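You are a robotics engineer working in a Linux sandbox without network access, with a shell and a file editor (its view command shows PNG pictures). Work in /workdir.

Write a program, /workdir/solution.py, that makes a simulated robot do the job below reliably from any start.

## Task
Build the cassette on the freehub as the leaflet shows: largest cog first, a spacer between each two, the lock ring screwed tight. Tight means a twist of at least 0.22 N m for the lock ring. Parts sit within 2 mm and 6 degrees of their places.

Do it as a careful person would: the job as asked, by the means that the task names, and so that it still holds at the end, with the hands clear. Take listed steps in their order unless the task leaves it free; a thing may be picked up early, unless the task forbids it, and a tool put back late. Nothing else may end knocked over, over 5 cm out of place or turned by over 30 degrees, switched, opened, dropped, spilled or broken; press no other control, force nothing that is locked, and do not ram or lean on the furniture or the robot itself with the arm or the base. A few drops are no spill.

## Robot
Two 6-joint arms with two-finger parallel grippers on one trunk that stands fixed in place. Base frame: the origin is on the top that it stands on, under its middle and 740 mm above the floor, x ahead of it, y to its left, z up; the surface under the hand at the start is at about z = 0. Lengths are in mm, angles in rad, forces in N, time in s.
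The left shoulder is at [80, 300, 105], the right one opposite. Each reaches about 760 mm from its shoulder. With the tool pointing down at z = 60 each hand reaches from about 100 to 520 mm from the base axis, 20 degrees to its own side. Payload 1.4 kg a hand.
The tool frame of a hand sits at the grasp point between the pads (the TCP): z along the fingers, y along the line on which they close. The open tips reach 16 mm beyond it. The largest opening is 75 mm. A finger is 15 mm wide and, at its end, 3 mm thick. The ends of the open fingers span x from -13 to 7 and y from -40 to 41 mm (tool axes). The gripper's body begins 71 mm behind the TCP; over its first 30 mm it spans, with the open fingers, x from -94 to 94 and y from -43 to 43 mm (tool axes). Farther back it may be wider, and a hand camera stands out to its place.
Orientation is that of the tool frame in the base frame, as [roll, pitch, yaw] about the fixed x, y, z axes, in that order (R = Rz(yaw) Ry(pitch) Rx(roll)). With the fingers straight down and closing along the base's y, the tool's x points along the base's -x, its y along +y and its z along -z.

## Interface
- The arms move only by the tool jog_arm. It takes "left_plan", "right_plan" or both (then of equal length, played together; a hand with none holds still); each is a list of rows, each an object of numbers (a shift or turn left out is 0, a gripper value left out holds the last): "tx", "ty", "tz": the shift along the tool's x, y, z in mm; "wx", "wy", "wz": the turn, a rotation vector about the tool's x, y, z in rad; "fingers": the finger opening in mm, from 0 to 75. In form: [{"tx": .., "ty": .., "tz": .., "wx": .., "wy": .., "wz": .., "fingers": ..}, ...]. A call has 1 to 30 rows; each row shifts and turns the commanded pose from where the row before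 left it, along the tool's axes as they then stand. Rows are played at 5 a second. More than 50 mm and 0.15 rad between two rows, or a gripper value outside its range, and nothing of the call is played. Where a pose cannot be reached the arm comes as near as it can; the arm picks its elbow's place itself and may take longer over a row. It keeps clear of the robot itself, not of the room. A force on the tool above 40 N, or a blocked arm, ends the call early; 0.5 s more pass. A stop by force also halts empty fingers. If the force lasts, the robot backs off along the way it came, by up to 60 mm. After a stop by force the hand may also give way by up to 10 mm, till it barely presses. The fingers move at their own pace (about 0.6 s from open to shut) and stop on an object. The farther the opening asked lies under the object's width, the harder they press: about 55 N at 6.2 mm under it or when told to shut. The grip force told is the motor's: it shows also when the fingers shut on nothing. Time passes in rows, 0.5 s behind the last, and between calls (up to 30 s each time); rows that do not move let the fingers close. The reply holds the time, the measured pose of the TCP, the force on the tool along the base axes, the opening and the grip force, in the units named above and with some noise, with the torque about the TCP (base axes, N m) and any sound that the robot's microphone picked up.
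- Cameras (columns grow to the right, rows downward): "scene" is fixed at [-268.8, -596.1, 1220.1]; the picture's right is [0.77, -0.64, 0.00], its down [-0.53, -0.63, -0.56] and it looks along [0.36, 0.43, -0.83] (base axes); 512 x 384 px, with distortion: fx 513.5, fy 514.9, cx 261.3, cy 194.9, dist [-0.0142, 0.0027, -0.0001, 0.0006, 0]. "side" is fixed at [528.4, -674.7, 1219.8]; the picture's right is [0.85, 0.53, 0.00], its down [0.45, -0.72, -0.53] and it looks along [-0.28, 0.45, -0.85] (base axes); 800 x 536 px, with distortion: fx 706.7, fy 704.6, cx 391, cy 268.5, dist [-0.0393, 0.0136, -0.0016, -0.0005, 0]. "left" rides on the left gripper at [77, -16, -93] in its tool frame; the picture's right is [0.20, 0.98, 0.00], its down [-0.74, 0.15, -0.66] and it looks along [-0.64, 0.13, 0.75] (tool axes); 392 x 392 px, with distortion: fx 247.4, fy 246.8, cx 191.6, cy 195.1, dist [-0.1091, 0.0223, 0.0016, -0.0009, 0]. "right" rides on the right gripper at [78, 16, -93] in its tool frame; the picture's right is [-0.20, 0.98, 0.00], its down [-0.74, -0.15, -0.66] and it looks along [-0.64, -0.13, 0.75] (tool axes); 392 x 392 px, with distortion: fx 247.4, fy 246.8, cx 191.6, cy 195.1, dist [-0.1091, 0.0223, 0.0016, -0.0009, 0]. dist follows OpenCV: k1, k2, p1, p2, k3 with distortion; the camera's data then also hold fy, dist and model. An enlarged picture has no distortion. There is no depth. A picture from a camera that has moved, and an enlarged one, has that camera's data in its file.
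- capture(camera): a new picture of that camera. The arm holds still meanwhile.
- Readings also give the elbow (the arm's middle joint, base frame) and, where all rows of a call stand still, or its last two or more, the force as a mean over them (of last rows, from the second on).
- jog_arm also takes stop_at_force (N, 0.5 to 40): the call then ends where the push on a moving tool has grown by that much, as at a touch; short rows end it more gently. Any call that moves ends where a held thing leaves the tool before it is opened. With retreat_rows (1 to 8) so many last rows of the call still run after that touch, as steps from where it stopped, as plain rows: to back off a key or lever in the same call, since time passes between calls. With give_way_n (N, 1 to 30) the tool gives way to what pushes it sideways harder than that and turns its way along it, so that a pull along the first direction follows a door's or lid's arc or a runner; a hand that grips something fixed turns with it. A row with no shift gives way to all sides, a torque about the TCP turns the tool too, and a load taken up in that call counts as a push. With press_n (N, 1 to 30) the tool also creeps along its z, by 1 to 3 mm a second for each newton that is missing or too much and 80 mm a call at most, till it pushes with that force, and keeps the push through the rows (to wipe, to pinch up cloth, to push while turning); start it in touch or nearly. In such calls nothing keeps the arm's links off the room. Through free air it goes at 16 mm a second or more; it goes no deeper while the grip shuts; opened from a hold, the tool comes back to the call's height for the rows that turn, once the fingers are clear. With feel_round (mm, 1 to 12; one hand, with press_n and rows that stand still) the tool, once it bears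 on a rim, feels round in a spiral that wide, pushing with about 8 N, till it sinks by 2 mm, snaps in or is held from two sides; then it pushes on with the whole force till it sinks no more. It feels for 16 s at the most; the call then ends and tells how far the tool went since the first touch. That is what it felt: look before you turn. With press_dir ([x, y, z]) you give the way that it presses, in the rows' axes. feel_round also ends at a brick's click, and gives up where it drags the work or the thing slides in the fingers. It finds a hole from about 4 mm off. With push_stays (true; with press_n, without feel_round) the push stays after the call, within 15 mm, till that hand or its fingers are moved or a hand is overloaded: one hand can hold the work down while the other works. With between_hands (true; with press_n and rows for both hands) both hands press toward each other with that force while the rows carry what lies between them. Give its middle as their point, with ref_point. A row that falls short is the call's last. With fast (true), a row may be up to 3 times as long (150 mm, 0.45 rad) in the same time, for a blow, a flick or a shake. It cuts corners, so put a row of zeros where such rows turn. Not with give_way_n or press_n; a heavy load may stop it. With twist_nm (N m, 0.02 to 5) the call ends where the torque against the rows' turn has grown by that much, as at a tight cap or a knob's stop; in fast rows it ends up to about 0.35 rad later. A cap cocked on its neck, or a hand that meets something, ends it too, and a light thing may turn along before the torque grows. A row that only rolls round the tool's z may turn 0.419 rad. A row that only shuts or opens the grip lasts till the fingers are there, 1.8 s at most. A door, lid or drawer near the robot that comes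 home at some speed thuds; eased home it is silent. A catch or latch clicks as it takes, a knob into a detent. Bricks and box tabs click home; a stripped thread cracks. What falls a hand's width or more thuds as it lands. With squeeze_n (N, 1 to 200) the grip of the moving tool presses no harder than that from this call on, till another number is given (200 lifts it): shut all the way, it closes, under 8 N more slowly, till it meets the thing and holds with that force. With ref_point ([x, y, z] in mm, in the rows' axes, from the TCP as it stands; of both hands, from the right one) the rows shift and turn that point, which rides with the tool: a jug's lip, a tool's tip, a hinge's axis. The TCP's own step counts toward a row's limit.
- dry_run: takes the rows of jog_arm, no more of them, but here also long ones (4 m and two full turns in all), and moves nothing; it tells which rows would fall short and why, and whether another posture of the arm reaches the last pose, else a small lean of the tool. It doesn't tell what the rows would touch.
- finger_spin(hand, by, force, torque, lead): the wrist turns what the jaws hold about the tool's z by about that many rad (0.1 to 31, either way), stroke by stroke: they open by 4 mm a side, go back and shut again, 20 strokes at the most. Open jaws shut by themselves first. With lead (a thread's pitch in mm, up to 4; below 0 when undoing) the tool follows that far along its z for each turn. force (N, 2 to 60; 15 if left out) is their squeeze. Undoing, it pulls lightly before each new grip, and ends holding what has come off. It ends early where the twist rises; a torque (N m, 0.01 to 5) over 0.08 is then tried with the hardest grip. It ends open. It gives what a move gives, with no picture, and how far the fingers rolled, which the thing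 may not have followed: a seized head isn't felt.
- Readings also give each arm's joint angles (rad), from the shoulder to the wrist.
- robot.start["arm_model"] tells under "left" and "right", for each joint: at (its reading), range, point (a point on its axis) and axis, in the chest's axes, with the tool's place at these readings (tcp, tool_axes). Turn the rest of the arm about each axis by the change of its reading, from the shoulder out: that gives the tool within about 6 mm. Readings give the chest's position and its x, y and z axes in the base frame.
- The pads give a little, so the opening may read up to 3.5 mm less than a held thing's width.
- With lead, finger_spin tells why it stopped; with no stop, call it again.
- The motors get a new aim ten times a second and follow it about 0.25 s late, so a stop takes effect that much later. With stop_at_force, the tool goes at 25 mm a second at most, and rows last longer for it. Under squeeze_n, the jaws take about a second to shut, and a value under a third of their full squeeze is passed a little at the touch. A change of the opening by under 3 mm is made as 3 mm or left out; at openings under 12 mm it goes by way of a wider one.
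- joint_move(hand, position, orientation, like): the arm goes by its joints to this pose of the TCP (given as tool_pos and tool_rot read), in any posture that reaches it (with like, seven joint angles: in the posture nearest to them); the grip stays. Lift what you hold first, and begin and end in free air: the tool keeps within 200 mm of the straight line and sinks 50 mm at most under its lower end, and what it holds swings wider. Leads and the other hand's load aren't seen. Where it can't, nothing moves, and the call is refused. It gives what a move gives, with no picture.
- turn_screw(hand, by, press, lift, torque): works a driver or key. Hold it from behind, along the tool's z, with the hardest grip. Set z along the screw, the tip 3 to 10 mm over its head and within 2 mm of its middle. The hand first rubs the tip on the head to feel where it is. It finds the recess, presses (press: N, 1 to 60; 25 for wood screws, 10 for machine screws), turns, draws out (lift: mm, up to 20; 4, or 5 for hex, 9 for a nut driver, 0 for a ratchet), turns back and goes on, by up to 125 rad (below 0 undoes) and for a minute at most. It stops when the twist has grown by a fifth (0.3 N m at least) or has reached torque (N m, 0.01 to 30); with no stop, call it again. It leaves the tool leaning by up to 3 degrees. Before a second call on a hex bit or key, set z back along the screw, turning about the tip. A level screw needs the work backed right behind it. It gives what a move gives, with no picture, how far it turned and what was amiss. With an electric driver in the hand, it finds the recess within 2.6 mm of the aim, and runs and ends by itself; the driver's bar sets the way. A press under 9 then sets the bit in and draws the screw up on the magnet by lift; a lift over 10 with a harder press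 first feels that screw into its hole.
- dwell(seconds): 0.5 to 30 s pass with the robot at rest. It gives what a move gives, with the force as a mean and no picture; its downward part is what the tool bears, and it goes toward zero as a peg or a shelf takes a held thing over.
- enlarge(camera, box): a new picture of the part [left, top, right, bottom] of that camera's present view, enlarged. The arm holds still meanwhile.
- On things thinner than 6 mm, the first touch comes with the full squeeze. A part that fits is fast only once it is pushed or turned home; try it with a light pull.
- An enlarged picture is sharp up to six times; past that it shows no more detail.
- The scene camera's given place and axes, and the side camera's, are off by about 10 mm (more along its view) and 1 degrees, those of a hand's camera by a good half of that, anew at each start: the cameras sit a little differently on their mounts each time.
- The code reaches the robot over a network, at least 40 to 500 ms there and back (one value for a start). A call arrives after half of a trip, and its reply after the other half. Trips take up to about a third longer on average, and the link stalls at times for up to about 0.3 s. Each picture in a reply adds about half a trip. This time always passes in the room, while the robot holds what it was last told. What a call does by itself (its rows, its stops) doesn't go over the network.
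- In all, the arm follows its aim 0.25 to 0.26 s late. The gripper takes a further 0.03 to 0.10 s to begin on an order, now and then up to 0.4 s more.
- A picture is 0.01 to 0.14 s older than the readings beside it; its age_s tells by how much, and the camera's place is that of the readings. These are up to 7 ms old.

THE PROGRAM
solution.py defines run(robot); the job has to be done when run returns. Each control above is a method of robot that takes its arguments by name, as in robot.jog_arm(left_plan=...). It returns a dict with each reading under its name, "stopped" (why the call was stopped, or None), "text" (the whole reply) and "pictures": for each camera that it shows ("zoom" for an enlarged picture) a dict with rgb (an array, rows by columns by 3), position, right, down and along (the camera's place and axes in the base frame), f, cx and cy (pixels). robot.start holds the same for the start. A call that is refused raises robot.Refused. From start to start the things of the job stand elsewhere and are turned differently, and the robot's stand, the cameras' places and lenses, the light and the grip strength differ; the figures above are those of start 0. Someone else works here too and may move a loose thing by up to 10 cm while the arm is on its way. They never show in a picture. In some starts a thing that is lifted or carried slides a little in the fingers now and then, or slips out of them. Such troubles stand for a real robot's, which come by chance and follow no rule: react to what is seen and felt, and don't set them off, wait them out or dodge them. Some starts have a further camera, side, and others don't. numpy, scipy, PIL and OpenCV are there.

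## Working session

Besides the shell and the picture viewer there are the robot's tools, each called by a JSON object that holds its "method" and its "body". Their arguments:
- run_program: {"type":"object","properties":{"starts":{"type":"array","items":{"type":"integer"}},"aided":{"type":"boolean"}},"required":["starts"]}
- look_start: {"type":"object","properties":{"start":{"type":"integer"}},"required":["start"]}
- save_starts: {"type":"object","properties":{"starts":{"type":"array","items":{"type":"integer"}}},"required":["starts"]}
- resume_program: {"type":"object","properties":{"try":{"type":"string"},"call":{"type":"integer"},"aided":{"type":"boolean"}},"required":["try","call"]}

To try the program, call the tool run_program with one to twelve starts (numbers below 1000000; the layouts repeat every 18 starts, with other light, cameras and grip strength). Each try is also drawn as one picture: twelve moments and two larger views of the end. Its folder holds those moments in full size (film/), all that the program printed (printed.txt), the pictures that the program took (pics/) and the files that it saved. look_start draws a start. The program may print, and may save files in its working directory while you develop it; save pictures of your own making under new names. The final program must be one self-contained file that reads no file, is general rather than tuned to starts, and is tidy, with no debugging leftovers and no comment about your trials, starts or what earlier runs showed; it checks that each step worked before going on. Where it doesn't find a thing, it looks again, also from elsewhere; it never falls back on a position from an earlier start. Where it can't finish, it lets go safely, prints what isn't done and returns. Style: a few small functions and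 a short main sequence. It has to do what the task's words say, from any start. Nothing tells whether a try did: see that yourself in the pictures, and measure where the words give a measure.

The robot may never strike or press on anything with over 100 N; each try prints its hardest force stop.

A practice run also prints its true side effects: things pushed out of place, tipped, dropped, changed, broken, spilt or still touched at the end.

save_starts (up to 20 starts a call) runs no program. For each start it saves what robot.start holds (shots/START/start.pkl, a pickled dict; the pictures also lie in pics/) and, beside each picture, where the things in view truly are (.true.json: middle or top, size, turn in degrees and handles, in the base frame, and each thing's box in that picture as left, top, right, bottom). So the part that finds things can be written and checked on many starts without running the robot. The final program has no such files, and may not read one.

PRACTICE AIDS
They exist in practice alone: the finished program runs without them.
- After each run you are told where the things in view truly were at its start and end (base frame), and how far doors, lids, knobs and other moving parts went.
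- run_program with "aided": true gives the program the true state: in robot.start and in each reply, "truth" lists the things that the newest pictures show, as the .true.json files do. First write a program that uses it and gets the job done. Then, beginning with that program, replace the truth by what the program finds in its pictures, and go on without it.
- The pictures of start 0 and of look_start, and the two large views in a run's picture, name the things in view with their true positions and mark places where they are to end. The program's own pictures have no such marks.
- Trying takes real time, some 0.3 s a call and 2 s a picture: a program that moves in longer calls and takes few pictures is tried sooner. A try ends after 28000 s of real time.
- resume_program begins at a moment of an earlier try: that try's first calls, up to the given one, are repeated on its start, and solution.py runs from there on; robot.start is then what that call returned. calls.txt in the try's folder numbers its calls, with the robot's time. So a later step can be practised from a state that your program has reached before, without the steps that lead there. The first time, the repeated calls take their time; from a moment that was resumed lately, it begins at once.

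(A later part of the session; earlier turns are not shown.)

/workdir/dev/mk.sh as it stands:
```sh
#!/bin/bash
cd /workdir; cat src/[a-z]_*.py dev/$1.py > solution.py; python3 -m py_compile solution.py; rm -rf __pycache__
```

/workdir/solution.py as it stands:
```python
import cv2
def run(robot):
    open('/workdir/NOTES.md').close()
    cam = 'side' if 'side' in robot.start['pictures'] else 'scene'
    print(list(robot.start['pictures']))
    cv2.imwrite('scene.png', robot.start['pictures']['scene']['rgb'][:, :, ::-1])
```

View /workdir/pics/m.png

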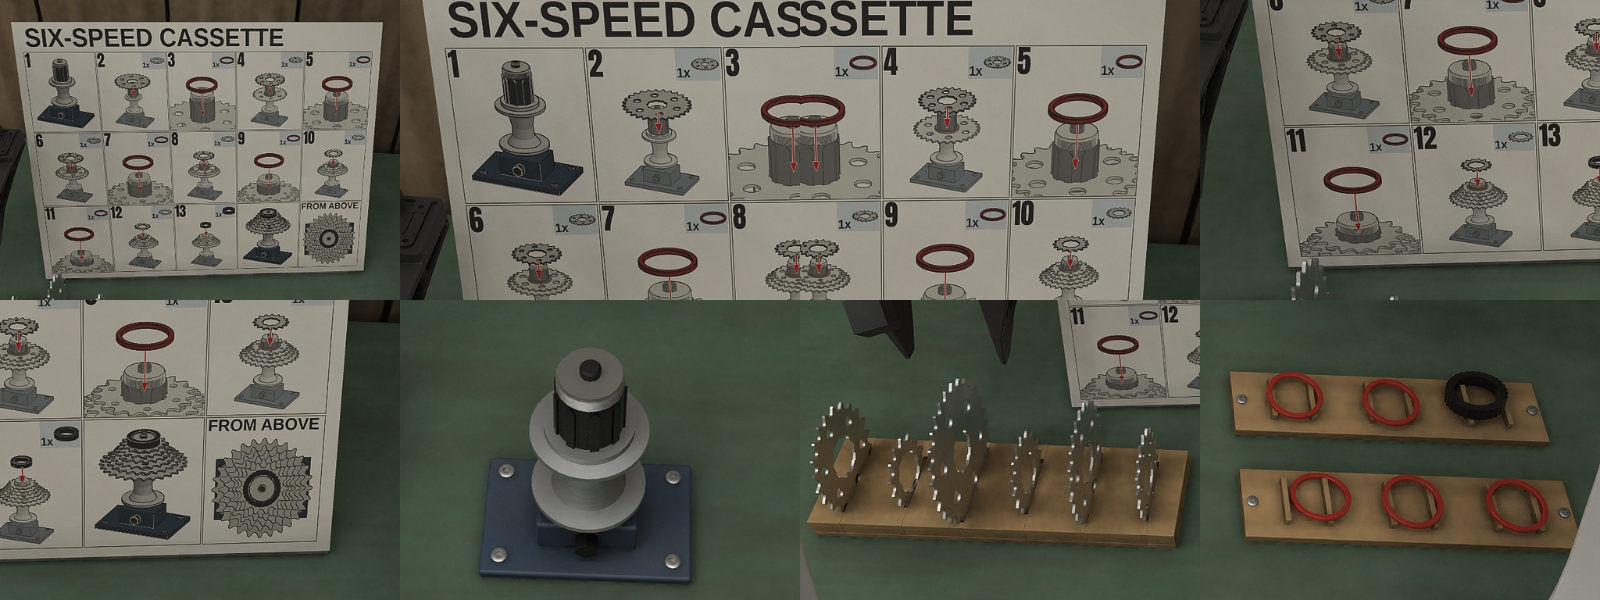

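```bash
cd /workdir && python3 dev/final.py && cmp solution.py dev/final_v2.py
```

```text
lines 1461 longer than 120: 0
```

{"method": "run_program", "body": {"starts": [402,403,404,405,406,407,408,409,410,411,412,413]}}

```text
start 402: the program ran to its end; ended at 1604 s after 688 calls; force stops 0; side effects: none; picture: runs/047_start402/film.png
truly, at the start (base frame, mm): twenty-eight tooth cog middle [340.0, 343.0, 65.0], turned 90.0 degrees; cog spacer middle [267.0, -161.0, 14.0], turned -94.0 degrees; twenty-four tooth cog middle [340.0, 243.0, 57.0], turned 90.0 degrees; cog spacer middle [266.0, -235.0, 14.0], turned -86.0 degrees; twenty-one tooth cog middle [340.0, 443.0, 50.0], turned 90.0 degrees; cog spacer middle [270.0, -300.0, 17.0], turned -90.0 degrees; eighteen tooth cog middle [339.0, 195.0, 44.0], turned 0.0 degrees; cog spacer middle [354.0, -161.0, 14.0], turned -90.0 degrees; sixteen tooth cog middle [339.0, 295.0, 40.0], turned 0.0 degrees; cog spacer middle [360.0, -225.0, 17.0], turned -90.0 degrees; fourteen tooth cog middle [338.0, 395.0, 36.0], turned 0.0 degrees; lock ring middle [360.0, -300.0, 20.0], turned -90.0 degrees; leaflet middle [584.0, 112.0, 133.0], turned -93.0 degrees; enamel mug middle [630.0, -530.0, 40.0], turned -76.0 degrees; small enamel tin middle [630.0, 630.0, 36.0], turned -110.0 degrees
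truly, at the end (base frame, mm): twenty-eight tooth cog middle [289.0, 50.0, 93.0], turned -169.0 degrees; cog spacer middle [290.0, 50.0, 107.0], turned -123.0 degrees; twenty-four tooth cog middle [289.0, 49.0, 99.0], turned -170.0 degrees; cog spacer middle [290.0, 50.0, 112.0], turned -116.0 degrees; twenty-one tooth cog middle [289.0, 49.0, 104.0], turned -170.0 degrees; cog spacer middle [290.0, 50.0, 118.0], turned 58.0 degrees; eighteen tooth cog middle [290.0, 49.0, 110.0], turned -171.0 degrees; cog spacer middle [290.0, 50.0, 101.0], turned -121.0 degrees; sixteen tooth cog middle [289.0, 50.0, 115.0], turned -172.0 degrees; cog spacer middle [290.0, 50.0, 96.0], turned -122.0 degrees; fourteen tooth cog middle [290.0, 50.0, 121.0], turned -168.0 degrees; lock ring middle [290.0, 50.0, 127.0], turned 29.0 degrees; leaflet middle [584.0, 112.0, 133.0], turned -93.0 degrees; enamel mug middle [630.0, -530.0, 40.0], turned -76.0 degrees
The cassette is built and its lock ring is tight.

start 403: the program ran to its end; ended at 1635 s after 663 calls; force stops 0; side effects: none; picture: runs/047_start403/film.png
truly, at the start (base frame, mm): twenty-eight tooth cog middle [340.0, 293.0, 65.0], turned 90.0 degrees; cog spacer middle [264.0, -207.0, 15.0], turned -91.0 degrees; twenty-four tooth cog middle [340.0, 193.0, 57.0], turned 90.0 degrees; cog spacer middle [272.0, -273.0, 17.0], turned -90.0 degrees; twenty-one tooth cog middle [340.0, 393.0, 50.0], turned 90.0 degrees; cog spacer middle [274.0, -342.0, 15.0], turned -91.0 degrees; eighteen tooth cog middle [339.0, 145.0, 44.0], turned 0.0 degrees; cog spacer middle [360.0, -200.0, 17.0], turned -90.0 degrees; sixteen tooth cog middle [339.0, 245.0, 40.0], turned 0.0 degrees; cog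 spacer middle [360.0, -275.0, 17.0], turned -90.0 degrees; fourteen tooth cog middle [338.0, 345.0, 36.0], turned 0.0 degrees; lock ring middle [359.0, -340.0, 19.0], turned -92.0 degrees; leaflet middle [526.0, 94.0, 133.0], turned -92.0 degrees; enamel mug middle [630.0, -580.0, 40.0], turned -76.0 degrees; small enamel tin middle [630.0, 580.0, 36.0], turned -110.0 degrees
truly, at the end (base frame, mm): twenty-eight tooth cog middle [289.0, 0.0, 93.0], turned -170.0 degrees; cog spacer middle [290.0, 0.0, 112.0], turned -131.0 degrees; twenty-four tooth cog middle [289.0, -1.0, 99.0], turned -170.0 degrees; cog spacer middle [290.0, 0.0, 96.0], turned -128.0 degrees; twenty-one tooth cog middle [290.0, -1.0, 104.0], turned -170.0 degrees; cog spacer middle [290.0, 0.0, 118.0], turned -126.0 degrees; eighteen tooth cog middle [289.0, 0.0, 109.0], turned -171.0 degrees; cog spacer middle [290.0, 0.0, 101.0], turned -130.0 degrees; sixteen tooth cog middle [290.0, -1.0, 115.0], turned -171.0 degrees; cog spacer middle [290.0, 1.0, 107.0], turned -129.0 degrees; fourteen tooth cog middle [289.0, -1.0, 121.0], turned -170.0 degrees; lock ring middle [290.0, 0.0, 127.0], turned 3.0 degrees; leaflet middle [526.0, 94.0, 133.0], turned -92.0 degrees; enamel mug middle [630.0, -580.0, 40.0], turned -76.0 degrees; small enamel tin middle [630.0, 580.0, 36.0], turned -110.0 degrees
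The cassette is built and its lock ring is tight.

start 404: the program ran to its end; ended at 1706 s after 707 calls; force stops 0; side effects: none; picture: runs/047_start404/film.png
truly, at the start (base frame, mm): twenty-eight tooth cog middle [340.0, 243.0, 65.0], turned 90.0 degrees; cog spacer middle [270.0, -263.0, 15.0], turned -90.0 degrees; twenty-four tooth cog middle [340.0, 143.0, 57.0], turned 90.0 degrees; cog spacer middle [270.0, -325.0, 17.0], turned -90.0 degrees; twenty-one tooth cog middle [340.0, 343.0, 50.0], turned 90.0 degrees; cog spacer middle [270.0, -400.0, 17.0], turned -90.0 degrees; eighteen tooth cog middle [339.0, 95.0, 44.0], turned 0.0 degrees; cog spacer middle [360.0, -250.0, 17.0], turned -90.0 degrees; sixteen tooth cog middle [339.0, 195.0, 40.0], turned 0.0 degrees; cog spacer middle [365.0, -326.0, 17.0], turned -90.0 degrees; fourteen tooth cog middle [338.0, 295.0, 36.0], turned 0.0 degrees; lock ring middle [360.0, -400.0, 20.0], turned -90.0 degrees; leaflet middle [556.0, -56.0, 133.0], turned -96.0 degrees; small enamel tin middle [630.0, 530.0, 36.0], turned -110.0 degrees; enamel mug middle [630.0, -630.0, 40.0], turned -76.0 degrees
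truly, at the end (base frame, mm): twenty-eight tooth cog middle [289.0, -50.0, 93.0], turned -170.0 degrees; cog spacer middle [290.0, -50.0, 101.0], turned -158.0 degrees; twenty-four tooth cog middle [290.0, -51.0, 99.0], turned -170.0 degrees; cog spacer middle [290.0, -50.0, 112.0], turned 44.0 degrees; twenty-one tooth cog middle [290.0, -51.0, 104.0], turned -170.0 degrees; cog spacer middle [290.0, -50.0, 118.0], turned 45.0 degrees; eighteen tooth cog middle [289.0, -50.0, 109.0], turned -171.0 degrees; cog spacer middle [290.0, -49.0, 107.0], turned -134.0 degrees; sixteen tooth cog middle [289.0, -50.0, 115.0], turned -172.0 degrees; cog spacer middle [290.0, -50.0, 96.0], turned -134.0 degrees; fourteen tooth cog middle [290.0, -50.0, 121.0], turned -168.0 degrees; lock ring middle [290.0, -50.0, 127.0], turned -49.0 degrees; leaflet middle [556.0, -56.0, 133.0], turned -96.0 degrees; small enamel tin middle [630.0, 530.0, 36.0], turned -110.0 degrees
the right arm: the spacer slipped out; trying again
The cassette is built and its lock ring is tight.

start 405: the program ran to its end; ended at 1534 s after 658 calls; force stops 0; side effects: none; picture: runs/047_start405/film.png
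truly, at the start (base frame, mm): twenty-eight tooth cog middle [340.0, 343.0, 65.0], turned 90.0 degrees; cog spacer middle [266.0, -163.0, 14.0], turned -87.0 degrees; twenty-four tooth cog middle [340.0, 243.0, 57.0], turned 90.0 degrees; cog spacer middle [266.0, -225.0, 17.0], turned -92.0 degrees; twenty-one tooth cog middle [340.0, 443.0, 50.0], turned 90.0 degrees; cog spacer middle [270.0, -300.0, 17.0], turned -90.0 degrees; eighteen tooth cog middle [339.0, 195.0, 44.0], turned 0.0 degrees; cog spacer middle [360.0, -150.0, 17.0], turned -90.0 degrees; sixteen tooth cog middle [339.0, 295.0, 40.0], turned 0.0 degrees; cog spacer middle [360.0, -225.0, 17.0], turned -90.0 degrees; fourteen tooth cog middle [338.0, 395.0, 36.0], turned 0.0 degrees; lock ring middle [360.0, -300.0, 20.0], turned -90.0 degrees; enamel mug middle [630.0, -530.0, 40.0], turned -76.0 degrees; leaflet middle [591.0, -12.0, 133.0], turned -88.0 degrees; small enamel tin middle [630.0, 630.0, 36.0], turned -110.0 degrees
truly, at the end (base frame, mm): twenty-eight tooth cog middle [289.0, 50.0, 93.0], turned -170.0 degrees; cog spacer middle [290.0, 50.0, 112.0], turned -122.0 degrees; twenty-four tooth cog middle [290.0, 50.0, 99.0], turned -170.0 degrees; cog spacer middle [290.0, 50.0, 107.0], turned -126.0 degrees; twenty-one tooth cog middle [289.0, 50.0, 104.0], turned -171.0 degrees; cog spacer middle [290.0, 51.0, 118.0], turned 55.0 degrees; eighteen tooth cog middle [290.0, 50.0, 110.0], turned -173.0 degrees; cog spacer middle [290.0, 50.0, 96.0], turned -123.0 degrees; sixteen tooth cog middle [290.0, 50.0, 115.0], turned -174.0 degrees; cog spacer middle [290.0, 50.0, 101.0], turned -123.0 degrees; fourteen tooth cog middle [290.0, 50.0, 121.0], turned -169.0 degrees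; lock ring middle [290.0, 50.0, 127.0], turned 18.0 degrees; leaflet middle [591.0, -12.0, 133.0], turned -88.0 degrees; enamel mug middle [630.0, -530.0, 40.0], turned -76.0 degrees
The cassette is built and its lock ring is tight.

start 406: the program ran to its end; ended at 1589 s after 710 calls; force stops 0; side effects: none; picture: runs/047_start406/film.png
truly, at the start (base frame, mm): twenty-eight tooth cog middle [340.0, 343.0, 65.0], turned 90.0 degrees; cog spacer middle [270.0, -150.0, 17.0], turned -90.0 degrees; twenty-four tooth cog middle [340.0, 243.0, 57.0], turned 90.0 degrees; cog spacer middle [268.0, -215.0, 14.0], turned -92.0 degrees; twenty-one tooth cog middle [340.0, 443.0, 50.0], turned 90.0 degrees; cog spacer middle [277.0, -307.0, 15.0], turned -91.0 degrees; eighteen tooth cog middle [339.0, 195.0, 44.0], turned 0.0 degrees; cog spacer middle [360.0, -150.0, 17.0], turned -90.0 degrees; sixteen tooth cog middle [339.0, 295.0, 40.0], turned 0.0 degrees; cog spacer middle [360.0, -225.0, 17.0], turned -90.0 degrees; fourteen tooth cog middle [338.0, 395.0, 36.0], turned 0.0 degrees; lock ring middle [360.0, -300.0, 20.0], turned -90.0 degrees; leaflet middle [585.0, 53.0, 133.0], turned -92.0 degrees; enamel mug middle [630.0, -530.0, 40.0], turned -76.0 degrees; small enamel tin middle [630.0, 630.0, 36.0], turned -110.0 degrees
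truly, at the end (base frame, mm): twenty-eight tooth cog middle [289.0, 50.0, 93.0], turned -169.0 degrees; cog spacer middle [290.0, 50.0, 101.0], turned -124.0 degrees; twenty-four tooth cog middle [290.0, 49.0, 99.0], turned -170.0 degrees; cog spacer middle [290.0, 51.0, 112.0], turned -133.0 degrees; twenty-one tooth cog middle [290.0, 50.0, 104.0], turned -170.0 degrees; cog spacer middle [291.0, 50.0, 118.0], turned 57.0 degrees; eighteen tooth cog middle [290.0, 50.0, 109.0], turned -172.0 degrees; cog spacer middle [290.0, 50.0, 107.0], turned -125.0 degrees; sixteen tooth cog middle [290.0, 50.0, 115.0], turned -174.0 degrees; cog spacer middle [290.0, 50.0, 96.0], turned -124.0 degrees; fourteen tooth cog middle [290.0, 50.0, 121.0], turned -170.0 degrees; lock ring middle [290.0, 50.0, 127.0], turned 12.0 degrees; leaflet middle [585.0, 53.0, 133.0], turned -92.0 degrees; enamel mug middle [630.0, -530.0, 40.0], turned -76.0 degrees
the right hand did not get hold of the spacer; trying again
The cassette is built and its lock ring is tight.

start 407: the program ran to its end; ended at 1501 s after 685 calls; force stops 0; side effects: none; picture: runs/047_start407/film.png
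truly, at the start (base frame, mm): twenty-eight tooth cog middle [339.0, 296.0, 65.0], turned -42.0 degrees; cog spacer middle [270.0, -200.0, 17.0], turned -90.0 degrees; twenty-four tooth cog middle [340.0, 193.0, 57.0], turned 90.0 degrees; cog spacer middle [273.0, -275.0, 17.0], turned -84.0 degrees; twenty-one tooth cog middle [340.0, 393.0, 50.0], turned 90.0 degrees; cog spacer middle [270.0, -350.0, 17.0], turned -90.0 degrees; eighteen tooth cog middle [339.0, 145.0, 44.0], turned 0.0 degrees; cog spacer middle [360.0, -200.0, 17.0], turned -90.0 degrees; sixteen tooth cog middle [339.0, 245.0, 40.0], turned 0.0 degrees; cog spacer middle [355.0, -275.0, 17.0], turned -89.0 degrees; fourteen tooth cog middle [338.0, 345.0, 36.0], turned 0.0 degrees; lock ring middle [360.0, -350.0, 20.0], turned -90.0 degrees; leaflet middle [540.0, 11.0, 133.0], turned -82.0 degrees; enamel mug middle [630.0, -580.0, 40.0], turned -76.0 degrees; small enamel tin middle [630.0, 580.0, 36.0], turned -110.0 degrees
truly, at the end (base frame, mm): twenty-eight tooth cog middle [289.0, -1.0, 93.0], turned -170.0 degrees; cog spacer middle [290.0, 1.0, 118.0], turned -129.0 degrees; twenty-four tooth cog middle [289.0, 0.0, 99.0], turned -170.0 degrees; cog spacer middle [290.0, 0.0, 96.0], turned -126.0 degrees; twenty-one tooth cog middle [289.0, -1.0, 104.0], turned -169.0 degrees; cog spacer middle [290.0, 1.0, 107.0], turned 70.0 degrees; eighteen tooth cog middle [290.0, -1.0, 109.0], turned -171.0 degrees; cog spacer middle [290.0, 1.0, 112.0], turned -129.0 degrees; sixteen tooth cog middle [290.0, 0.0, 115.0], turned -170.0 degrees; cog spacer middle [290.0, 0.0, 101.0], turned -129.0 degrees; fourteen tooth cog middle [289.0, 0.0, 121.0], turned -172.0 degrees; lock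 ring middle [290.0, 0.0, 127.0], turned 8.0 degrees; leaflet middle [540.0, 11.0, 133.0], turned -82.0 degrees; enamel mug middle [630.0, -580.0, 40.0], turned -76.0 degrees; small enamel tin middle [630.0, 580.0, 36.0], turned -110.0 degrees
the spacer does not sit on the stack; trying again
the left arm: stopped in row 5 (left hand): the held thing left the tool; the commanded pose is now the measured one; trying again
The cassette is built and its lock ring is tight.

start 408: the program ran to its end; ended at 1368 s after 665 calls; force stops 0; side effects: none; picture: runs/047_start408/film.png
truly, at the start (base frame, mm): twenty-eight tooth cog middle [340.0, 343.0, 65.0], turned 90.0 degrees; cog spacer middle [270.0, -150.0, 17.0], turned -90.0 degrees; twenty-four tooth cog middle [340.0, 243.0, 57.0], turned 90.0 degrees; cog spacer middle [269.0, -216.0, 15.0], turned -88.0 degrees; twenty-one tooth cog middle [340.0, 443.0, 50.0], turned 90.0 degrees; cog spacer middle [269.0, -288.0, 14.0], turned -87.0 degrees; eighteen tooth cog middle [339.0, 195.0, 44.0], turned 0.0 degrees; cog spacer middle [360.0, -150.0, 17.0], turned -90.0 degrees; sixteen tooth cog middle [339.0, 295.0, 40.0], turned 0.0 degrees; cog spacer middle [362.0, -224.0, 17.0], turned -87.0 degrees; fourteen tooth cog middle [338.0, 395.0, 36.0], turned 0.0 degrees; lock ring middle [367.0, -291.0, 18.0], turned -90.0 degrees; leaflet middle [527.0, 64.0, 133.0], turned -96.0 degrees; enamel mug middle [630.0, -530.0, 40.0], turned -76.0 degrees; small enamel tin middle [630.0, 630.0, 36.0], turned -110.0 degrees
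truly, at the end (base frame, mm): twenty-eight tooth cog middle [289.0, 50.0, 93.0], turned -170.0 degrees; cog spacer middle [290.0, 50.0, 112.0], turned -125.0 degrees; twenty-four tooth cog middle [289.0, 50.0, 99.0], turned -170.0 degrees; cog spacer middle [290.0, 50.0, 107.0], turned 57.0 degrees; twenty-one tooth cog middle [289.0, 50.0, 104.0], turned -171.0 degrees; cog spacer middle [290.0, 50.0, 118.0], turned -124.0 degrees; eighteen tooth cog middle [290.0, 50.0, 109.0], turned -172.0 degrees; cog spacer middle [290.0, 50.0, 96.0], turned -124.0 degrees; sixteen tooth cog middle [290.0, 50.0, 115.0], turned -173.0 degrees; cog spacer middle [290.0, 50.0, 101.0], turned -121.0 degrees; fourteen tooth cog middle [290.0, 50.0, 121.0], turned -168.0 degrees; lock ring middle [290.0, 50.0, 127.0], turned -174.0 degrees; leaflet middle [527.0, 64.0, 133.0], turned -96.0 degrees; enamel mug middle [630.0, -530.0, 40.0], turned -76.0 degrees
The cassette is built and its lock ring is tight.

start 409: the program ran to its end; ended at 1658 s after 733 calls; force stops 0; side effects: none; picture: runs/047_start409/film.png
truly, at the start (base frame, mm): twenty-eight tooth cog middle [290.0, 343.0, 65.0], turned 90.0 degrees; cog spacer middle [220.0, -150.0, 17.0], turned -90.0 degrees; twenty-four tooth cog middle [290.0, 243.0, 57.0], turned 90.0 degrees; cog spacer middle [220.0, -225.0, 17.0], turned -90.0 degrees; twenty-one tooth cog middle [290.0, 443.0, 50.0], turned 90.0 degrees; cog spacer middle [217.0, -298.0, 17.0], turned -84.0 degrees; eighteen tooth cog middle [289.0, 195.0, 44.0], turned 0.0 degrees; cog spacer middle [304.0, -142.0, 15.0], turned -92.0 degrees; sixteen tooth cog middle [289.0, 295.0, 40.0], turned 0.0 degrees; cog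 spacer middle [312.0, -215.0, 14.0], turned -84.0 degrees; fourteen tooth cog middle [288.0, 395.0, 36.0], turned 0.0 degrees; lock ring middle [310.0, -300.0, 20.0], turned -90.0 degrees; enamel mug middle [580.0, -530.0, 40.0], turned -76.0 degrees; leaflet middle [541.0, -11.0, 133.0], turned -91.0 degrees; small enamel tin middle [580.0, 630.0, 36.0], turned -110.0 degrees
truly, at the end (base frame, mm): twenty-eight tooth cog middle [239.0, 50.0, 93.0], turned -169.0 degrees; cog spacer middle [240.0, 50.0, 112.0], turned -120.0 degrees; twenty-four tooth cog middle [239.0, 49.0, 99.0], turned -171.0 degrees; cog spacer middle [240.0, 50.0, 107.0], turned -119.0 degrees; twenty-one tooth cog middle [239.0, 50.0, 104.0], turned -172.0 degrees; cog spacer middle [240.0, 51.0, 118.0], turned 67.0 degrees; eighteen tooth cog middle [240.0, 50.0, 110.0], turned -172.0 degrees; cog spacer middle [240.0, 50.0, 96.0], turned -120.0 degrees; sixteen tooth cog middle [240.0, 50.0, 115.0], turned -174.0 degrees; cog spacer middle [240.0, 50.0, 101.0], turned -110.0 degrees; fourteen tooth cog middle [240.0, 50.0, 121.0], turned -172.0 degrees; lock ring middle [240.0, 50.0, 127.0], turned 24.0 degrees; leaflet middle [541.0, -11.0, 133.0], turned -91.0 degrees; enamel mug middle [580.0, -530.0, 40.0], turned -76.0 degrees; small enamel tin middle [580.0, 630.0, 36.0], turned -110.0 degrees
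the spacer does not sit on the stack; trying again
the spacer does not sit on the stack; trying again
the left arm: the 14T cog slipped out; trying again
The cassette is built and its lock ring is tight.

start 410: the program ran to its end; ended at 1531 s after 730 calls; force stops 0; side effects: none; picture: runs/047_start410/film.png
truly, at the start (base frame, mm): twenty-eight tooth cog middle [340.0, 443.0, 65.0], turned 90.0 degrees; cog spacer middle [270.0, -50.0, 17.0], turned -90.0 degrees; twenty-four tooth cog middle [340.0, 343.0, 57.0], turned 90.0 degrees; cog spacer middle [269.0, -136.0, 14.0], turned -82.0 degrees; twenty-one tooth cog middle [340.0, 543.0, 50.0], turned 90.0 degrees; cog spacer middle [270.0, -200.0, 17.0], turned -90.0 degrees; eighteen tooth cog middle [339.0, 295.0, 44.0], turned 0.0 degrees; cog spacer middle [360.0, -50.0, 17.0], turned -90.0 degrees; sixteen tooth cog middle [339.0, 395.0, 40.0], turned 0.0 degrees; cog spacer middle [360.0, -125.0, 17.0], turned -90.0 degrees; fourteen tooth cog middle [338.0, 495.0, 36.0], turned 0.0 degrees; lock ring middle [360.0, -200.0, 20.0], turned -90.0 degrees; enamel mug middle [630.0, -430.0, 40.0], turned -76.0 degrees; leaflet middle [552.0, 28.0, 133.0], turned -90.0 degrees
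truly, at the end (base frame, mm): twenty-eight tooth cog middle [290.0, 150.0, 93.0], turned -171.0 degrees; cog spacer middle [290.0, 150.0, 112.0], turned -115.0 degrees; twenty-four tooth cog middle [289.0, 150.0, 99.0], turned -170.0 degrees; cog spacer middle [290.0, 150.0, 118.0], turned -99.0 degrees; twenty-one tooth cog middle [290.0, 150.0, 104.0], turned -168.0 degrees; cog spacer middle [290.0, 150.0, 101.0], turned -114.0 degrees; eighteen tooth cog middle [290.0, 150.0, 109.0], turned -170.0 degrees; cog spacer middle [290.0, 150.0, 107.0], turned -114.0 degrees; sixteen tooth cog middle [289.0, 150.0, 115.0], turned -171.0 degrees; cog spacer middle [290.0, 150.0, 96.0], turned -115.0 degrees; fourteen tooth cog middle [290.0, 150.0, 121.0], turned -169.0 degrees; lock ring middle [290.0, 150.0, 127.0], turned -157.0 degrees; enamel mug middle [630.0, -430.0, 40.0], turned -76.0 degrees; leaflet middle [552.0, 28.0, 133.0], turned -90.0 degrees
The cassette is built and its lock ring is tight.

start 411: the program ran to its end; ended at 1503 s after 692 calls; force stops 0; side effects: none; picture: runs/047_start411/film.png
truly, at the start (base frame, mm): twenty-eight tooth cog middle [340.0, 293.0, 65.0], turned 90.0 degrees; cog spacer middle [273.0, -210.0, 14.0], turned -94.0 degrees; twenty-four tooth cog middle [340.0, 193.0, 57.0], turned 90.0 degrees; cog spacer middle [270.0, -275.0, 17.0], turned -90.0 degrees; twenty-one tooth cog middle [340.0, 393.0, 50.0], turned 90.0 degrees; cog spacer middle [270.0, -350.0, 17.0], turned -90.0 degrees; eighteen tooth cog middle [339.0, 145.0, 44.0], turned 0.0 degrees; cog spacer middle [360.0, -201.0, 17.0], turned -87.0 degrees; sixteen tooth cog middle [339.0, 245.0, 40.0], turned 0.0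 degrees; cog spacer middle [357.0, -275.0, 17.0], turned -89.0 degrees; fourteen tooth cog middle [338.0, 345.0, 36.0], turned 0.0 degrees; lock ring middle [366.0, -341.0, 18.0], turned -92.0 degrees; leaflet middle [557.0, 37.0, 133.0], turned -85.0 degrees; enamel mug middle [630.0, -580.0, 40.0], turned -76.0 degrees; small enamel tin middle [630.0, 580.0, 36.0], turned -110.0 degrees
truly, at the end (base frame, mm): twenty-eight tooth cog middle [289.0, 0.0, 93.0], turned -169.0 degrees; cog spacer middle [289.0, 0.0, 96.0], turned -131.0 degrees; twenty-four tooth cog middle [289.0, -1.0, 99.0], turned -170.0 degrees; cog spacer middle [290.0, 0.0, 112.0], turned -129.0 degrees; twenty-one tooth cog middle [290.0, -1.0, 104.0], turned -170.0 degrees; cog spacer middle [290.0, 0.0, 118.0], turned 52.0 degrees; eighteen tooth cog middle [290.0, 0.0, 110.0], turned -172.0 degrees; cog spacer middle [290.0, 0.0, 107.0], turned -123.0 degrees; sixteen tooth cog middle [290.0, 0.0, 115.0], turned -172.0 degrees; cog spacer middle [290.0, 0.0, 101.0], turned -125.0 degrees; fourteen tooth cog middle [290.0, 0.0, 121.0], turned -168.0 degrees; lock ring middle [290.0, 0.0, 127.0], turned 12.0 degrees; leaflet middle [557.0, 37.0, 133.0], turned -85.0 degrees; enamel mug middle [630.0, -580.0, 40.0], turned -76.0 degrees; small enamel tin middle [630.0, 580.0, 36.0], turned -110.0 degrees
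the left arm: the 28T cog slipped out; trying again
The cassette is built and its lock ring is tight.

start 412: the program ran to its end; ended at 1391 s after 657 calls; force stops 0; side effects: none; picture: runs/047_start412/film.png
truly, at the start (base frame, mm): twenty-eight tooth cog middle [340.0, 343.0, 65.0], turned 90.0 degrees; cog spacer middle [275.0, -159.0, 14.0], turned -93.0 degrees; twenty-four tooth cog middle [340.0, 243.0, 57.0], turned 90.0 degrees; cog spacer middle [270.0, -225.0, 17.0], turned -90.0 degrees; twenty-one tooth cog middle [340.0, 443.0, 50.0], turned 90.0 degrees; cog spacer middle [273.0, -308.0, 17.0], turned -91.0 degrees; eighteen tooth cog middle [339.0, 195.0, 44.0], turned 0.0 degrees; cog spacer middle [357.0, -151.0, 17.0], turned -88.0 degrees; sixteen tooth cog middle [339.0, 295.0, 40.0], turned 0.0 degrees; cog spacer middle [359.0, -227.0, 17.0], turned -86.0 degrees; fourteen tooth cog middle [338.0, 395.0, 36.0], turned 0.0 degrees; lock ring middle [360.0, -300.0, 20.0], turned -90.0 degrees; leaflet middle [563.0, -38.0, 133.0], turned -78.0 degrees; enamel mug middle [630.0, -530.0, 40.0], turned -76.0 degrees; small enamel tin middle [630.0, 630.0, 36.0], turned -110.0 degrees
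truly, at the end (base frame, mm): twenty-eight tooth cog middle [290.0, 50.0, 93.0], turned -169.0 degrees; cog spacer middle [290.0, 50.0, 101.0], turned -127.0 degrees; twenty-four tooth cog middle [290.0, 50.0, 99.0], turned -169.0 degrees; cog spacer middle [290.0, 50.0, 112.0], turned -123.0 degrees; twenty-one tooth cog middle [290.0, 50.0, 104.0], turned -170.0 degrees; cog spacer middle [290.0, 50.0, 118.0], turned -119.0 degrees; eighteen tooth cog middle [290.0, 50.0, 110.0], turned -173.0 degrees; cog spacer middle [290.0, 50.0, 107.0], turned -121.0 degrees; sixteen tooth cog middle [290.0, 50.0, 115.0], turned -173.0 degrees; cog spacer middle [290.0, 50.0, 96.0], turned -118.0 degrees; fourteen tooth cog middle [290.0, 49.0, 121.0], turned -172.0 degrees; lock ring middle [290.0, 50.0, 127.0], turned 10.0 degrees; leaflet middle [563.0, -38.0, 133.0], turned -78.0 degrees; enamel mug middle [630.0, -530.0, 40.0], turned -76.0 degrees
the right hand did not get hold of the spacer; trying again
The cassette is built and its lock ring is tight.

start 413: the program ran to its end; ended at 1639 s after 664 calls; force stops 0; side effects: none; picture: runs/047_start413/film.png
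truly, at the start (base frame, mm): twenty-eight tooth cog middle [340.0, 393.0, 65.0], turned 90.0 degrees; cog spacer middle [270.0, -100.0, 17.0], turned -90.0 degrees; twenty-four tooth cog middle [340.0, 293.0, 57.0], turned 90.0 degrees; cog spacer middle [270.0, -175.0, 17.0], turned -90.0 degrees; twenty-one tooth cog middle [340.0, 493.0, 50.0], turned 90.0 degrees; cog spacer middle [270.0, -250.0, 17.0], turned -90.0 degrees; eighteen tooth cog middle [339.0, 245.0, 44.0], turned 0.0 degrees; cog spacer middle [362.0, -100.0, 17.0], turned -90.0 degrees; sixteen tooth cog middle [339.0, 345.0, 40.0], turned 0.0 degrees; cog spacer middle [360.0, -175.0, 17.0], turned -90.0 degrees; fourteen tooth cog middle [338.0, 445.0, 36.0], turned 0.0 degrees; lock ring middle [362.0, -239.0, 19.0], turned -95.0 degrees; leaflet middle [582.0, 186.0, 133.0], turned -78.0 degrees; enamel mug middle [630.0, -480.0, 40.0], turned -76.0 degrees
truly, at the end (base frame, mm): twenty-eight tooth cog middle [289.0, 100.0, 93.0], turned -170.0 degrees; cog spacer middle [290.0, 100.0, 101.0], turned -118.0 degrees; twenty-four tooth cog middle [289.0, 99.0, 99.0], turned -169.0 degrees; cog spacer middle [290.0, 100.0, 112.0], turned -120.0 degrees; twenty-one tooth cog middle [289.0, 100.0, 104.0], turned -170.0 degrees; cog spacer middle [290.0, 100.0, 118.0], turned -121.0 degrees; eighteen tooth cog middle [290.0, 100.0, 109.0], turned -171.0 degrees; cog spacer middle [290.0, 100.0, 96.0], turned -120.0 degrees; sixteen tooth cog middle [290.0, 100.0, 115.0], turned -172.0 degrees; cog spacer middle [290.0, 100.0, 107.0], turned -119.0 degrees; fourteen tooth cog middle [290.0, 100.0, 121.0], turned -170.0 degrees; lock ring middle [290.0, 100.0, 127.0], turned 10.0 degrees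; leaflet middle [582.0, 186.0, 133.0], turned -78.0 degrees; enamel mug middle [630.0, -480.0, 40.0], turned -76.0 degrees
The cassette is built and its lock ring is tight.
```

```bash
cd /workdir; cmp solution.py dev/final_v2.py && echo "solution.py = final_v2"; ls runs/047_start407; cat runs/047_start407/printed.txt; ls runs/047_start407/pics | wc -l; ls runs/047_start407/film
```

```text
solution.py = final_v2
calls.txt
film
film.png
pics
printed.txt
solution.py
the spacer does not sit on the stack; trying again
the left arm: stopped in row 5 (left hand): the held thing left the tool; the commanded pose is now the measured one; trying again
The cassette is built and its lock ring is tight.
252
00_0s.png
01_52s.png
02_109s.png
03_181s.png
04_256s.png
05_354s.png
06_497s.png
07_688s.png
08_897s.png
09_1110s.png
10_1307s.png
11_1501s.png
```

View /workdir/runs/047_start407/film.png

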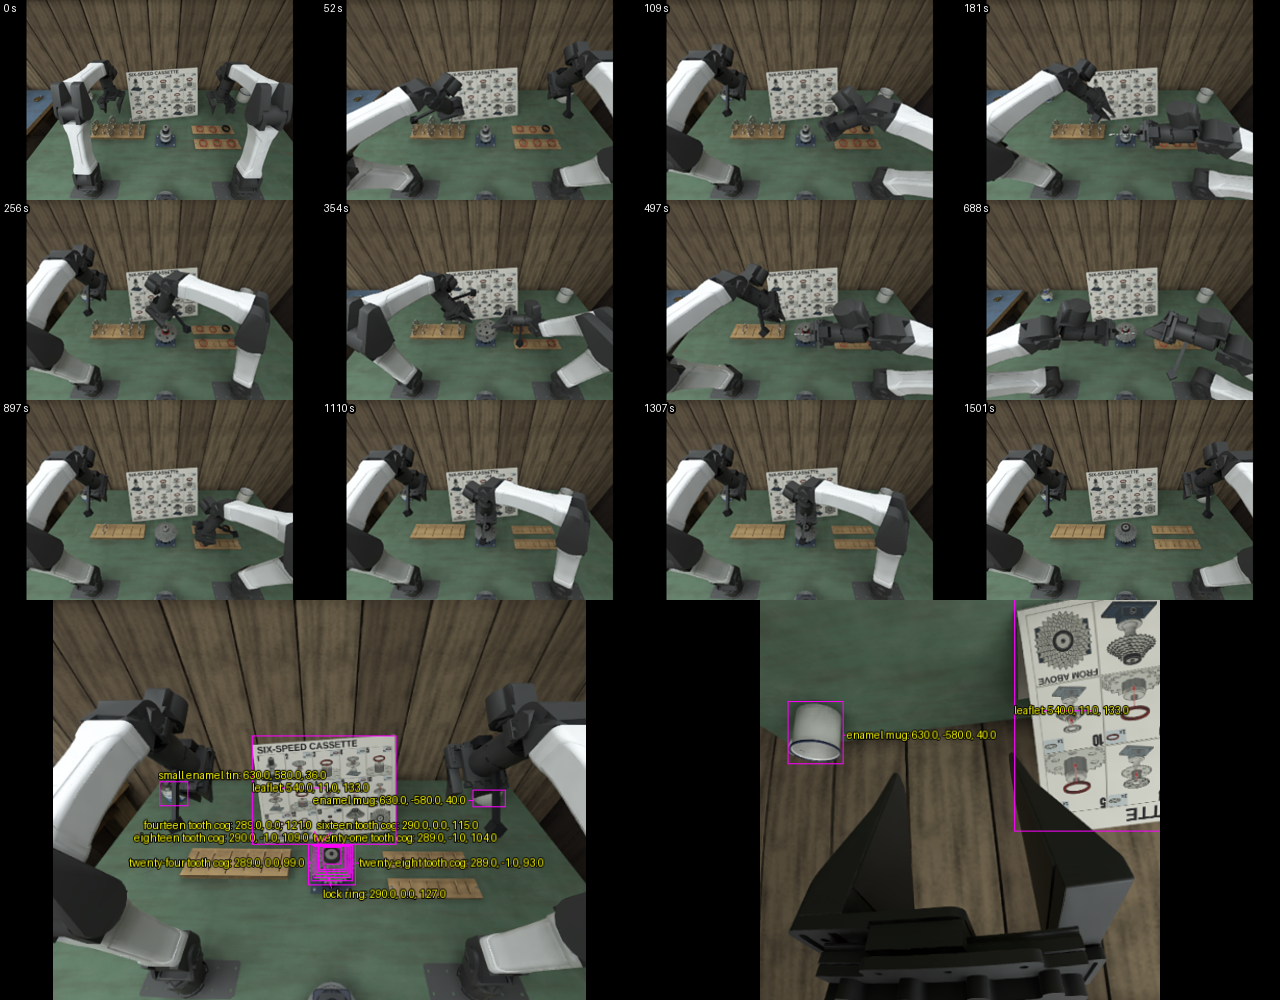

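```bash
cd /workdir && grep -n "joint_move" runs/047_start407/calls.txt; python3 - <<'EOF'
import cv2,glob,numpy as np,re
d='runs/047_start407'
calls=[l.split() for l in open(d+'/calls.txt')]
jm=[int(c[0]) for c in calls if c[-1]=='joint_move']
fs=sorted(glob.glob(d+'/pics/*_zoom.png'))
print(jm, fs[:3], fs[-3:])
EOF
sed -n 1,3p runs/047_start407/calls.txt
```

```text
284:284 578.9 s joint_move
285:285 579.8 s joint_move
317:317 628.2 s joint_move
318:318 629.1 s joint_move
319:319 630.0 s joint_move
675:675 1480.1 s joint_move
681:681 1491.7 s joint_move
[284, 285, 317, 318, 319, 675, 681] ['runs/047_start407/pics/002_zoom.png', 'runs/047_start407/pics/004_zoom.png', 'runs/047_start407/pics/006_zoom.png'] ['runs/047_start407/pics/592_zoom.png', 'runs/047_start407/pics/594_zoom.png', 'runs/047_start407/pics/742_zoom.png']
1 1.0 s jog_arm
2 1.2 s enlarge
3 2.6 s jog_arm
```

```bash
cd /workdir && sed -n 275,335p runs/047_start407/calls.txt | tr '\n' ';'; python3 - <<'EOF'
import cv2,glob,numpy as np,re
d='runs/047_start407'
calls=[l.split() for l in open(d+'/calls.txt')]
pc=[int(c[0]) for c in calls if c[-1] in('enlarge','capture')]
fs=[f for f in sorted(glob.glob(d+'/pics/*.png')) if not f.split('/')[-1].startswith('000')]
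print(len(pc),len(fs))
ims=[]
for n,f in zip(pc,fs):
    if 278<=n<=345:
        im=cv2.resize(cv2.imread(f),(300,300)); cv2.putText(im,f'{n} {f[-12:-4]}',(3,14),0,.5,(0,255,255),1); ims.append(im)
while len(ims)%5: ims.append(ims[0]*0)
cv2.imwrite('pics/m.png',np.vstack([np.hstack(ims[i:i+5]) for i in range(0,len(ims),5)]))
EOF
```

```text
275 566.2 s jog_arm;276 567.1 s jog_arm;277 569.0 s jog_arm;278 570.7 s jog_arm;279 572.2 s jog_arm;280 574.1 s jog_arm;281 575.2 s jog_arm;282 577.1 s jog_arm;283 577.3 s enlarge;284 578.9 s joint_move;285 579.8 s joint_move;286 583.5 s jog_arm;287 587.4 s jog_arm;288 587.5 s enlarge;289 588.3 s enlarge;290 588.8 s enlarge;291 593.0 s jog_arm;292 596.7 s jog_arm;293 597.8 s jog_arm;294 598.9 s jog_arm;295 599.1 s enlarge;296 600.5 s jog_arm;297 601.4 s jog_arm;298 602.3 s jog_arm;299 604.4 s jog_arm;300 605.4 s jog_arm;301 607.3 s jog_arm;302 609.8 s jog_arm;303 610.0 s enlarge;304 610.5 s enlarge;305 611.0 s enlarge;306 613.3 s jog_arm;307 613.4 s enlarge;308 614.8 s jog_arm;309 616.7 s jog_arm;310 618.4 s jog_arm;311 619.7 s jog_arm;312 621.4 s jog_arm;313 622.7 s jog_arm;314 624.2 s jog_arm;315 624.4 s enlarge;316 627.4 s jog_arm;317 628.2 s joint_move;318 629.1 s joint_move;319 630.0 s joint_move;320 631.8 s jog_arm;321 636.0 s jog_arm;322 642.1 s jog_arm;323 642.3 s enlarge;324 649.6 s jog_arm;325 652.7 s jog_arm;326 652.9 s enlarge;327 653.4 s enlarge;328 659.9 s jog_arm;329 660.8 s jog_arm;330 661.7 s jog_arm;331 662.6 s jog_arm;332 663.5 s jog_arm;333 665.2 s jog_arm;334 666.1 s jog_arm;335 667.0 s jog_arm;122 122
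```

View /workdir/pics/m.png

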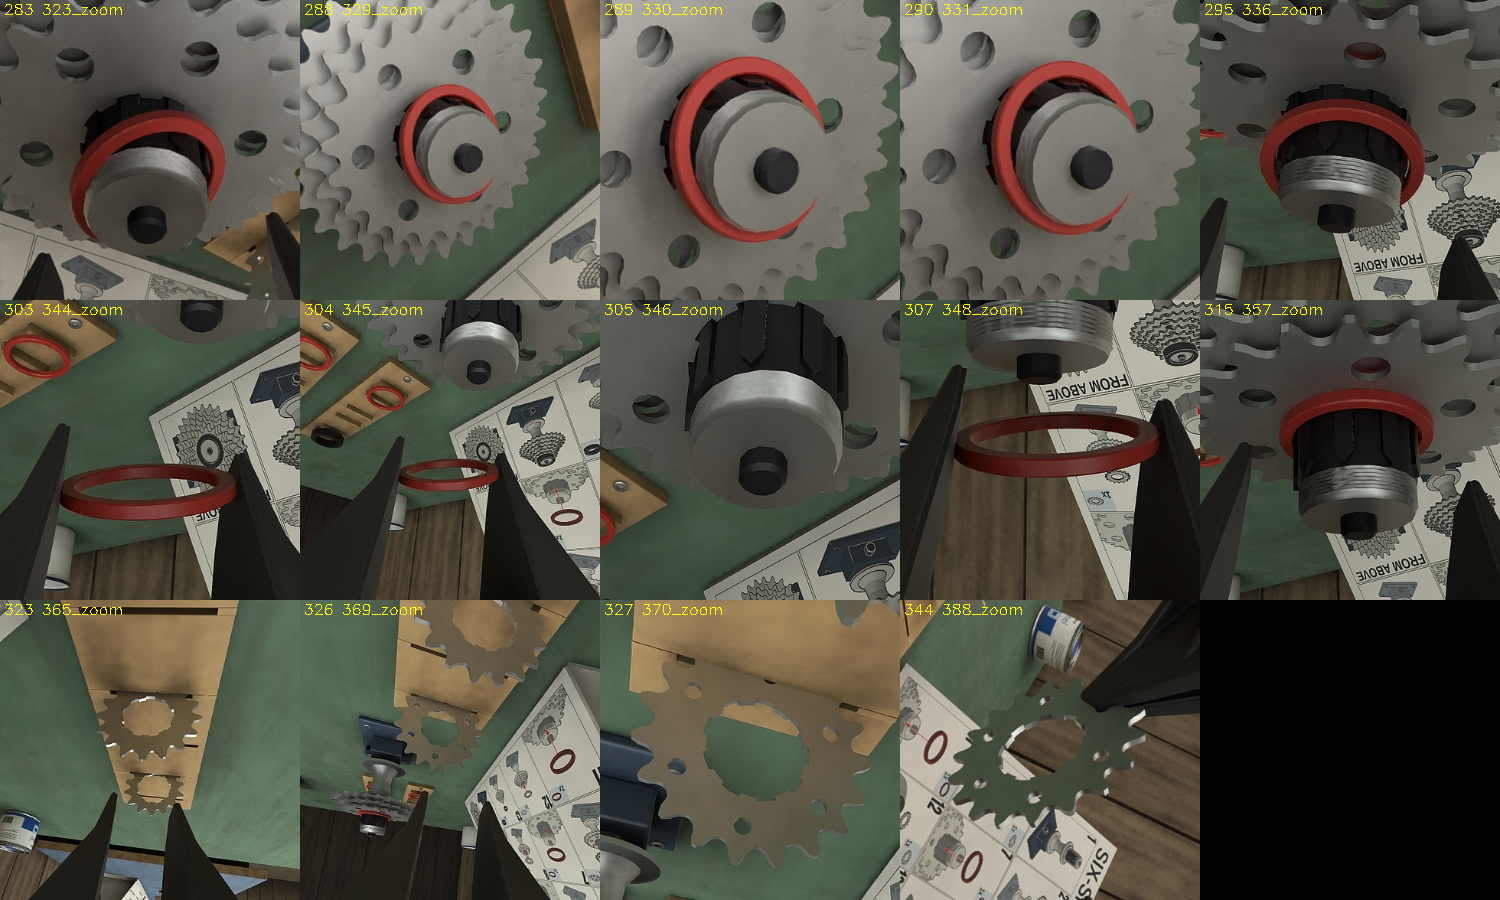

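```bash
cd /workdir && cat dev/xe.py | tail -15; grep -h SOUND runs/046*/dev.txt | cut -c1-150 | sort | uniq -c | head; grep -h "^rows" runs/036*/dev.txt runs/039*/dev.txt | tr '\n' ' '; grep -h "stroke" runs/046*/dev.txt | grep -v "'stops': 0" | cut -c1-170
```

```text
    return lambda arm, path: n - c.rows if n - c.rows < len(path) else None
def job(c, first=0, last=12, drops=None):
    for i, (task, part) in list(enumerate(steps()))[first:last]:
        c.drop = None if drops is None else drops(i, part)
        say('PART', i, part.name)
        add(c, task, part)
        say('rows', getattr(c, 'rows', 0)); c.drop = None
        checkpoint(f'p{i + 1}')
    persist(c, let_go)
    print('DONE', c.robot.n, c.reading['clock'])
def experiment(robot):
    open('/workdir/NOTES.md').close()
    c=fresh(robot); get_ready(c); checkpoint('ready')
    rng=np.random.default_rng(int(abs(c.left.errors).sum()*1e4)%100000)
    job(c,0,12,lambda i,part: after_rows(c,int(rng.integers(2,72 if isinstance(part,Cog) else 30))))
      1 [154] SOUND ['heard: thud']
rows 5 rows 27 rows 48 rows 4 rows 51 rows 5 rows 24 rows 5 rows 4 rows 17 rows 71 rows 5 rows 28 rows 4 rows 18 rows 4 rows 66 rows 0 rows 23 rows 5 rows 22 rows 5 rows 46 rows 25 rows 26 rows 5 rows 58 rows 5 rows 61 rows 27 rows 0 rows 24 rows 33 rows 5 rows 68 rows 5 rows 65 rows 14 rows 23 rows 14 rows 5 rows 13 rows 17 rows 30 rows 5 rows 11 rows 5 rows 63 rows 25 rows 32 rows 5 rows 12 rows 0 rows 62 rows 5 rows 59 rows 23 rows 27 rows 27 rows 32 rows 0 rows 29 rows 5 rows 70 rows 5 rows 70 rows 5 rows 63 rows 5 rows 61 rows 0 [697] stroke {'k': 21, 'w': 43.3, 'stops': 1, 'M': [0.07, 0.05, 0.02], 'loc': [-1.2, -0.7, 126.4, -1.1, 0.8, -53.1]}
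[703] stroke {'k': 22, 'w': 43.3, 'stops': 2, 'M': [-0.03, 0.04, -0.05], 'loc': [-0.9, -0.3, 126.2, -0.4, 0.6, -2.6]}
[621] stroke {'k': 21, 'w': 43.4, 'stops': 1, 'M': [-0.1, -0.06, -0.01], 'loc': [1.6, 0.5, 126.2, -0.6, 0.0, -47.8]}
[627] stroke {'k': 22, 'w': 43.4, 'stops': 2, 'M': [-0.01, -0.05, 0.0], 'loc': [-0.3, 1.5, 127.5, 0.4, 0.3, -3.4]}
[714] stroke {'k': 21, 'w': 43.5, 'stops': 1, 'M': [-0.05, -0.01, -0.02], 'loc': [0.8, -0.5, 125.0, -0.7, 0.3, -60.6]}
[719] stroke {'k': 22, 'w': 43.5, 'stops': 2, 'M': [-0.1, 0.11, 0.01], 'loc': [-1.0, -0.3, 128.1, 0.1, 0.1, -4.0]}
[703] stroke {'k': 21, 'w': 43.6, 'stops': 1, 'M': [0.02, -0.06, -0.05], 'loc': [2.0, -0.9, 126.5, -0.3, -0.2, -59.2]}
[708] stroke {'k': 22, 'w': 43.6, 'stops': 2, 'M': [0.02, 0.03, 0.02], 'loc': [-0.1, -0.1, 128.2, 0.3, -0.4, -3.3]}
[662] stroke {'k': 21, 'w': 43.5, 'stops': 1, 'M': [0.03, 0.03, 0.03], 'loc': [2.1, 0.3, 127.4, -0.1, 0.4, -58.2]}
[668] stroke {'k': 22, 'w': 43.5, 'stops': 2, 'M': [-0.05, 0.04, -0.02], 'loc': [-0.5, 0.8, 126.9, -0.1, 0.4, -4.2]}
[666] stroke {'k': 21, 'w': 43.4, 'stops': 1, 'M': [0.12, 0.18, 0.01], 'loc': [1.8, 1.0, 126.9, 0.1, 0.0, -44.0]}
[672] stroke {'k': 22, 'w': 43.4, 'stops': 2, 'M': [0.03, -0.14, 0.01], 'loc': [-0.2, 0.9, 126.6, -0.1, 0.5, -3.3]}
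```

```bash
cd /workdir && dev/mk.sh xe
```

```text
(no output)
```

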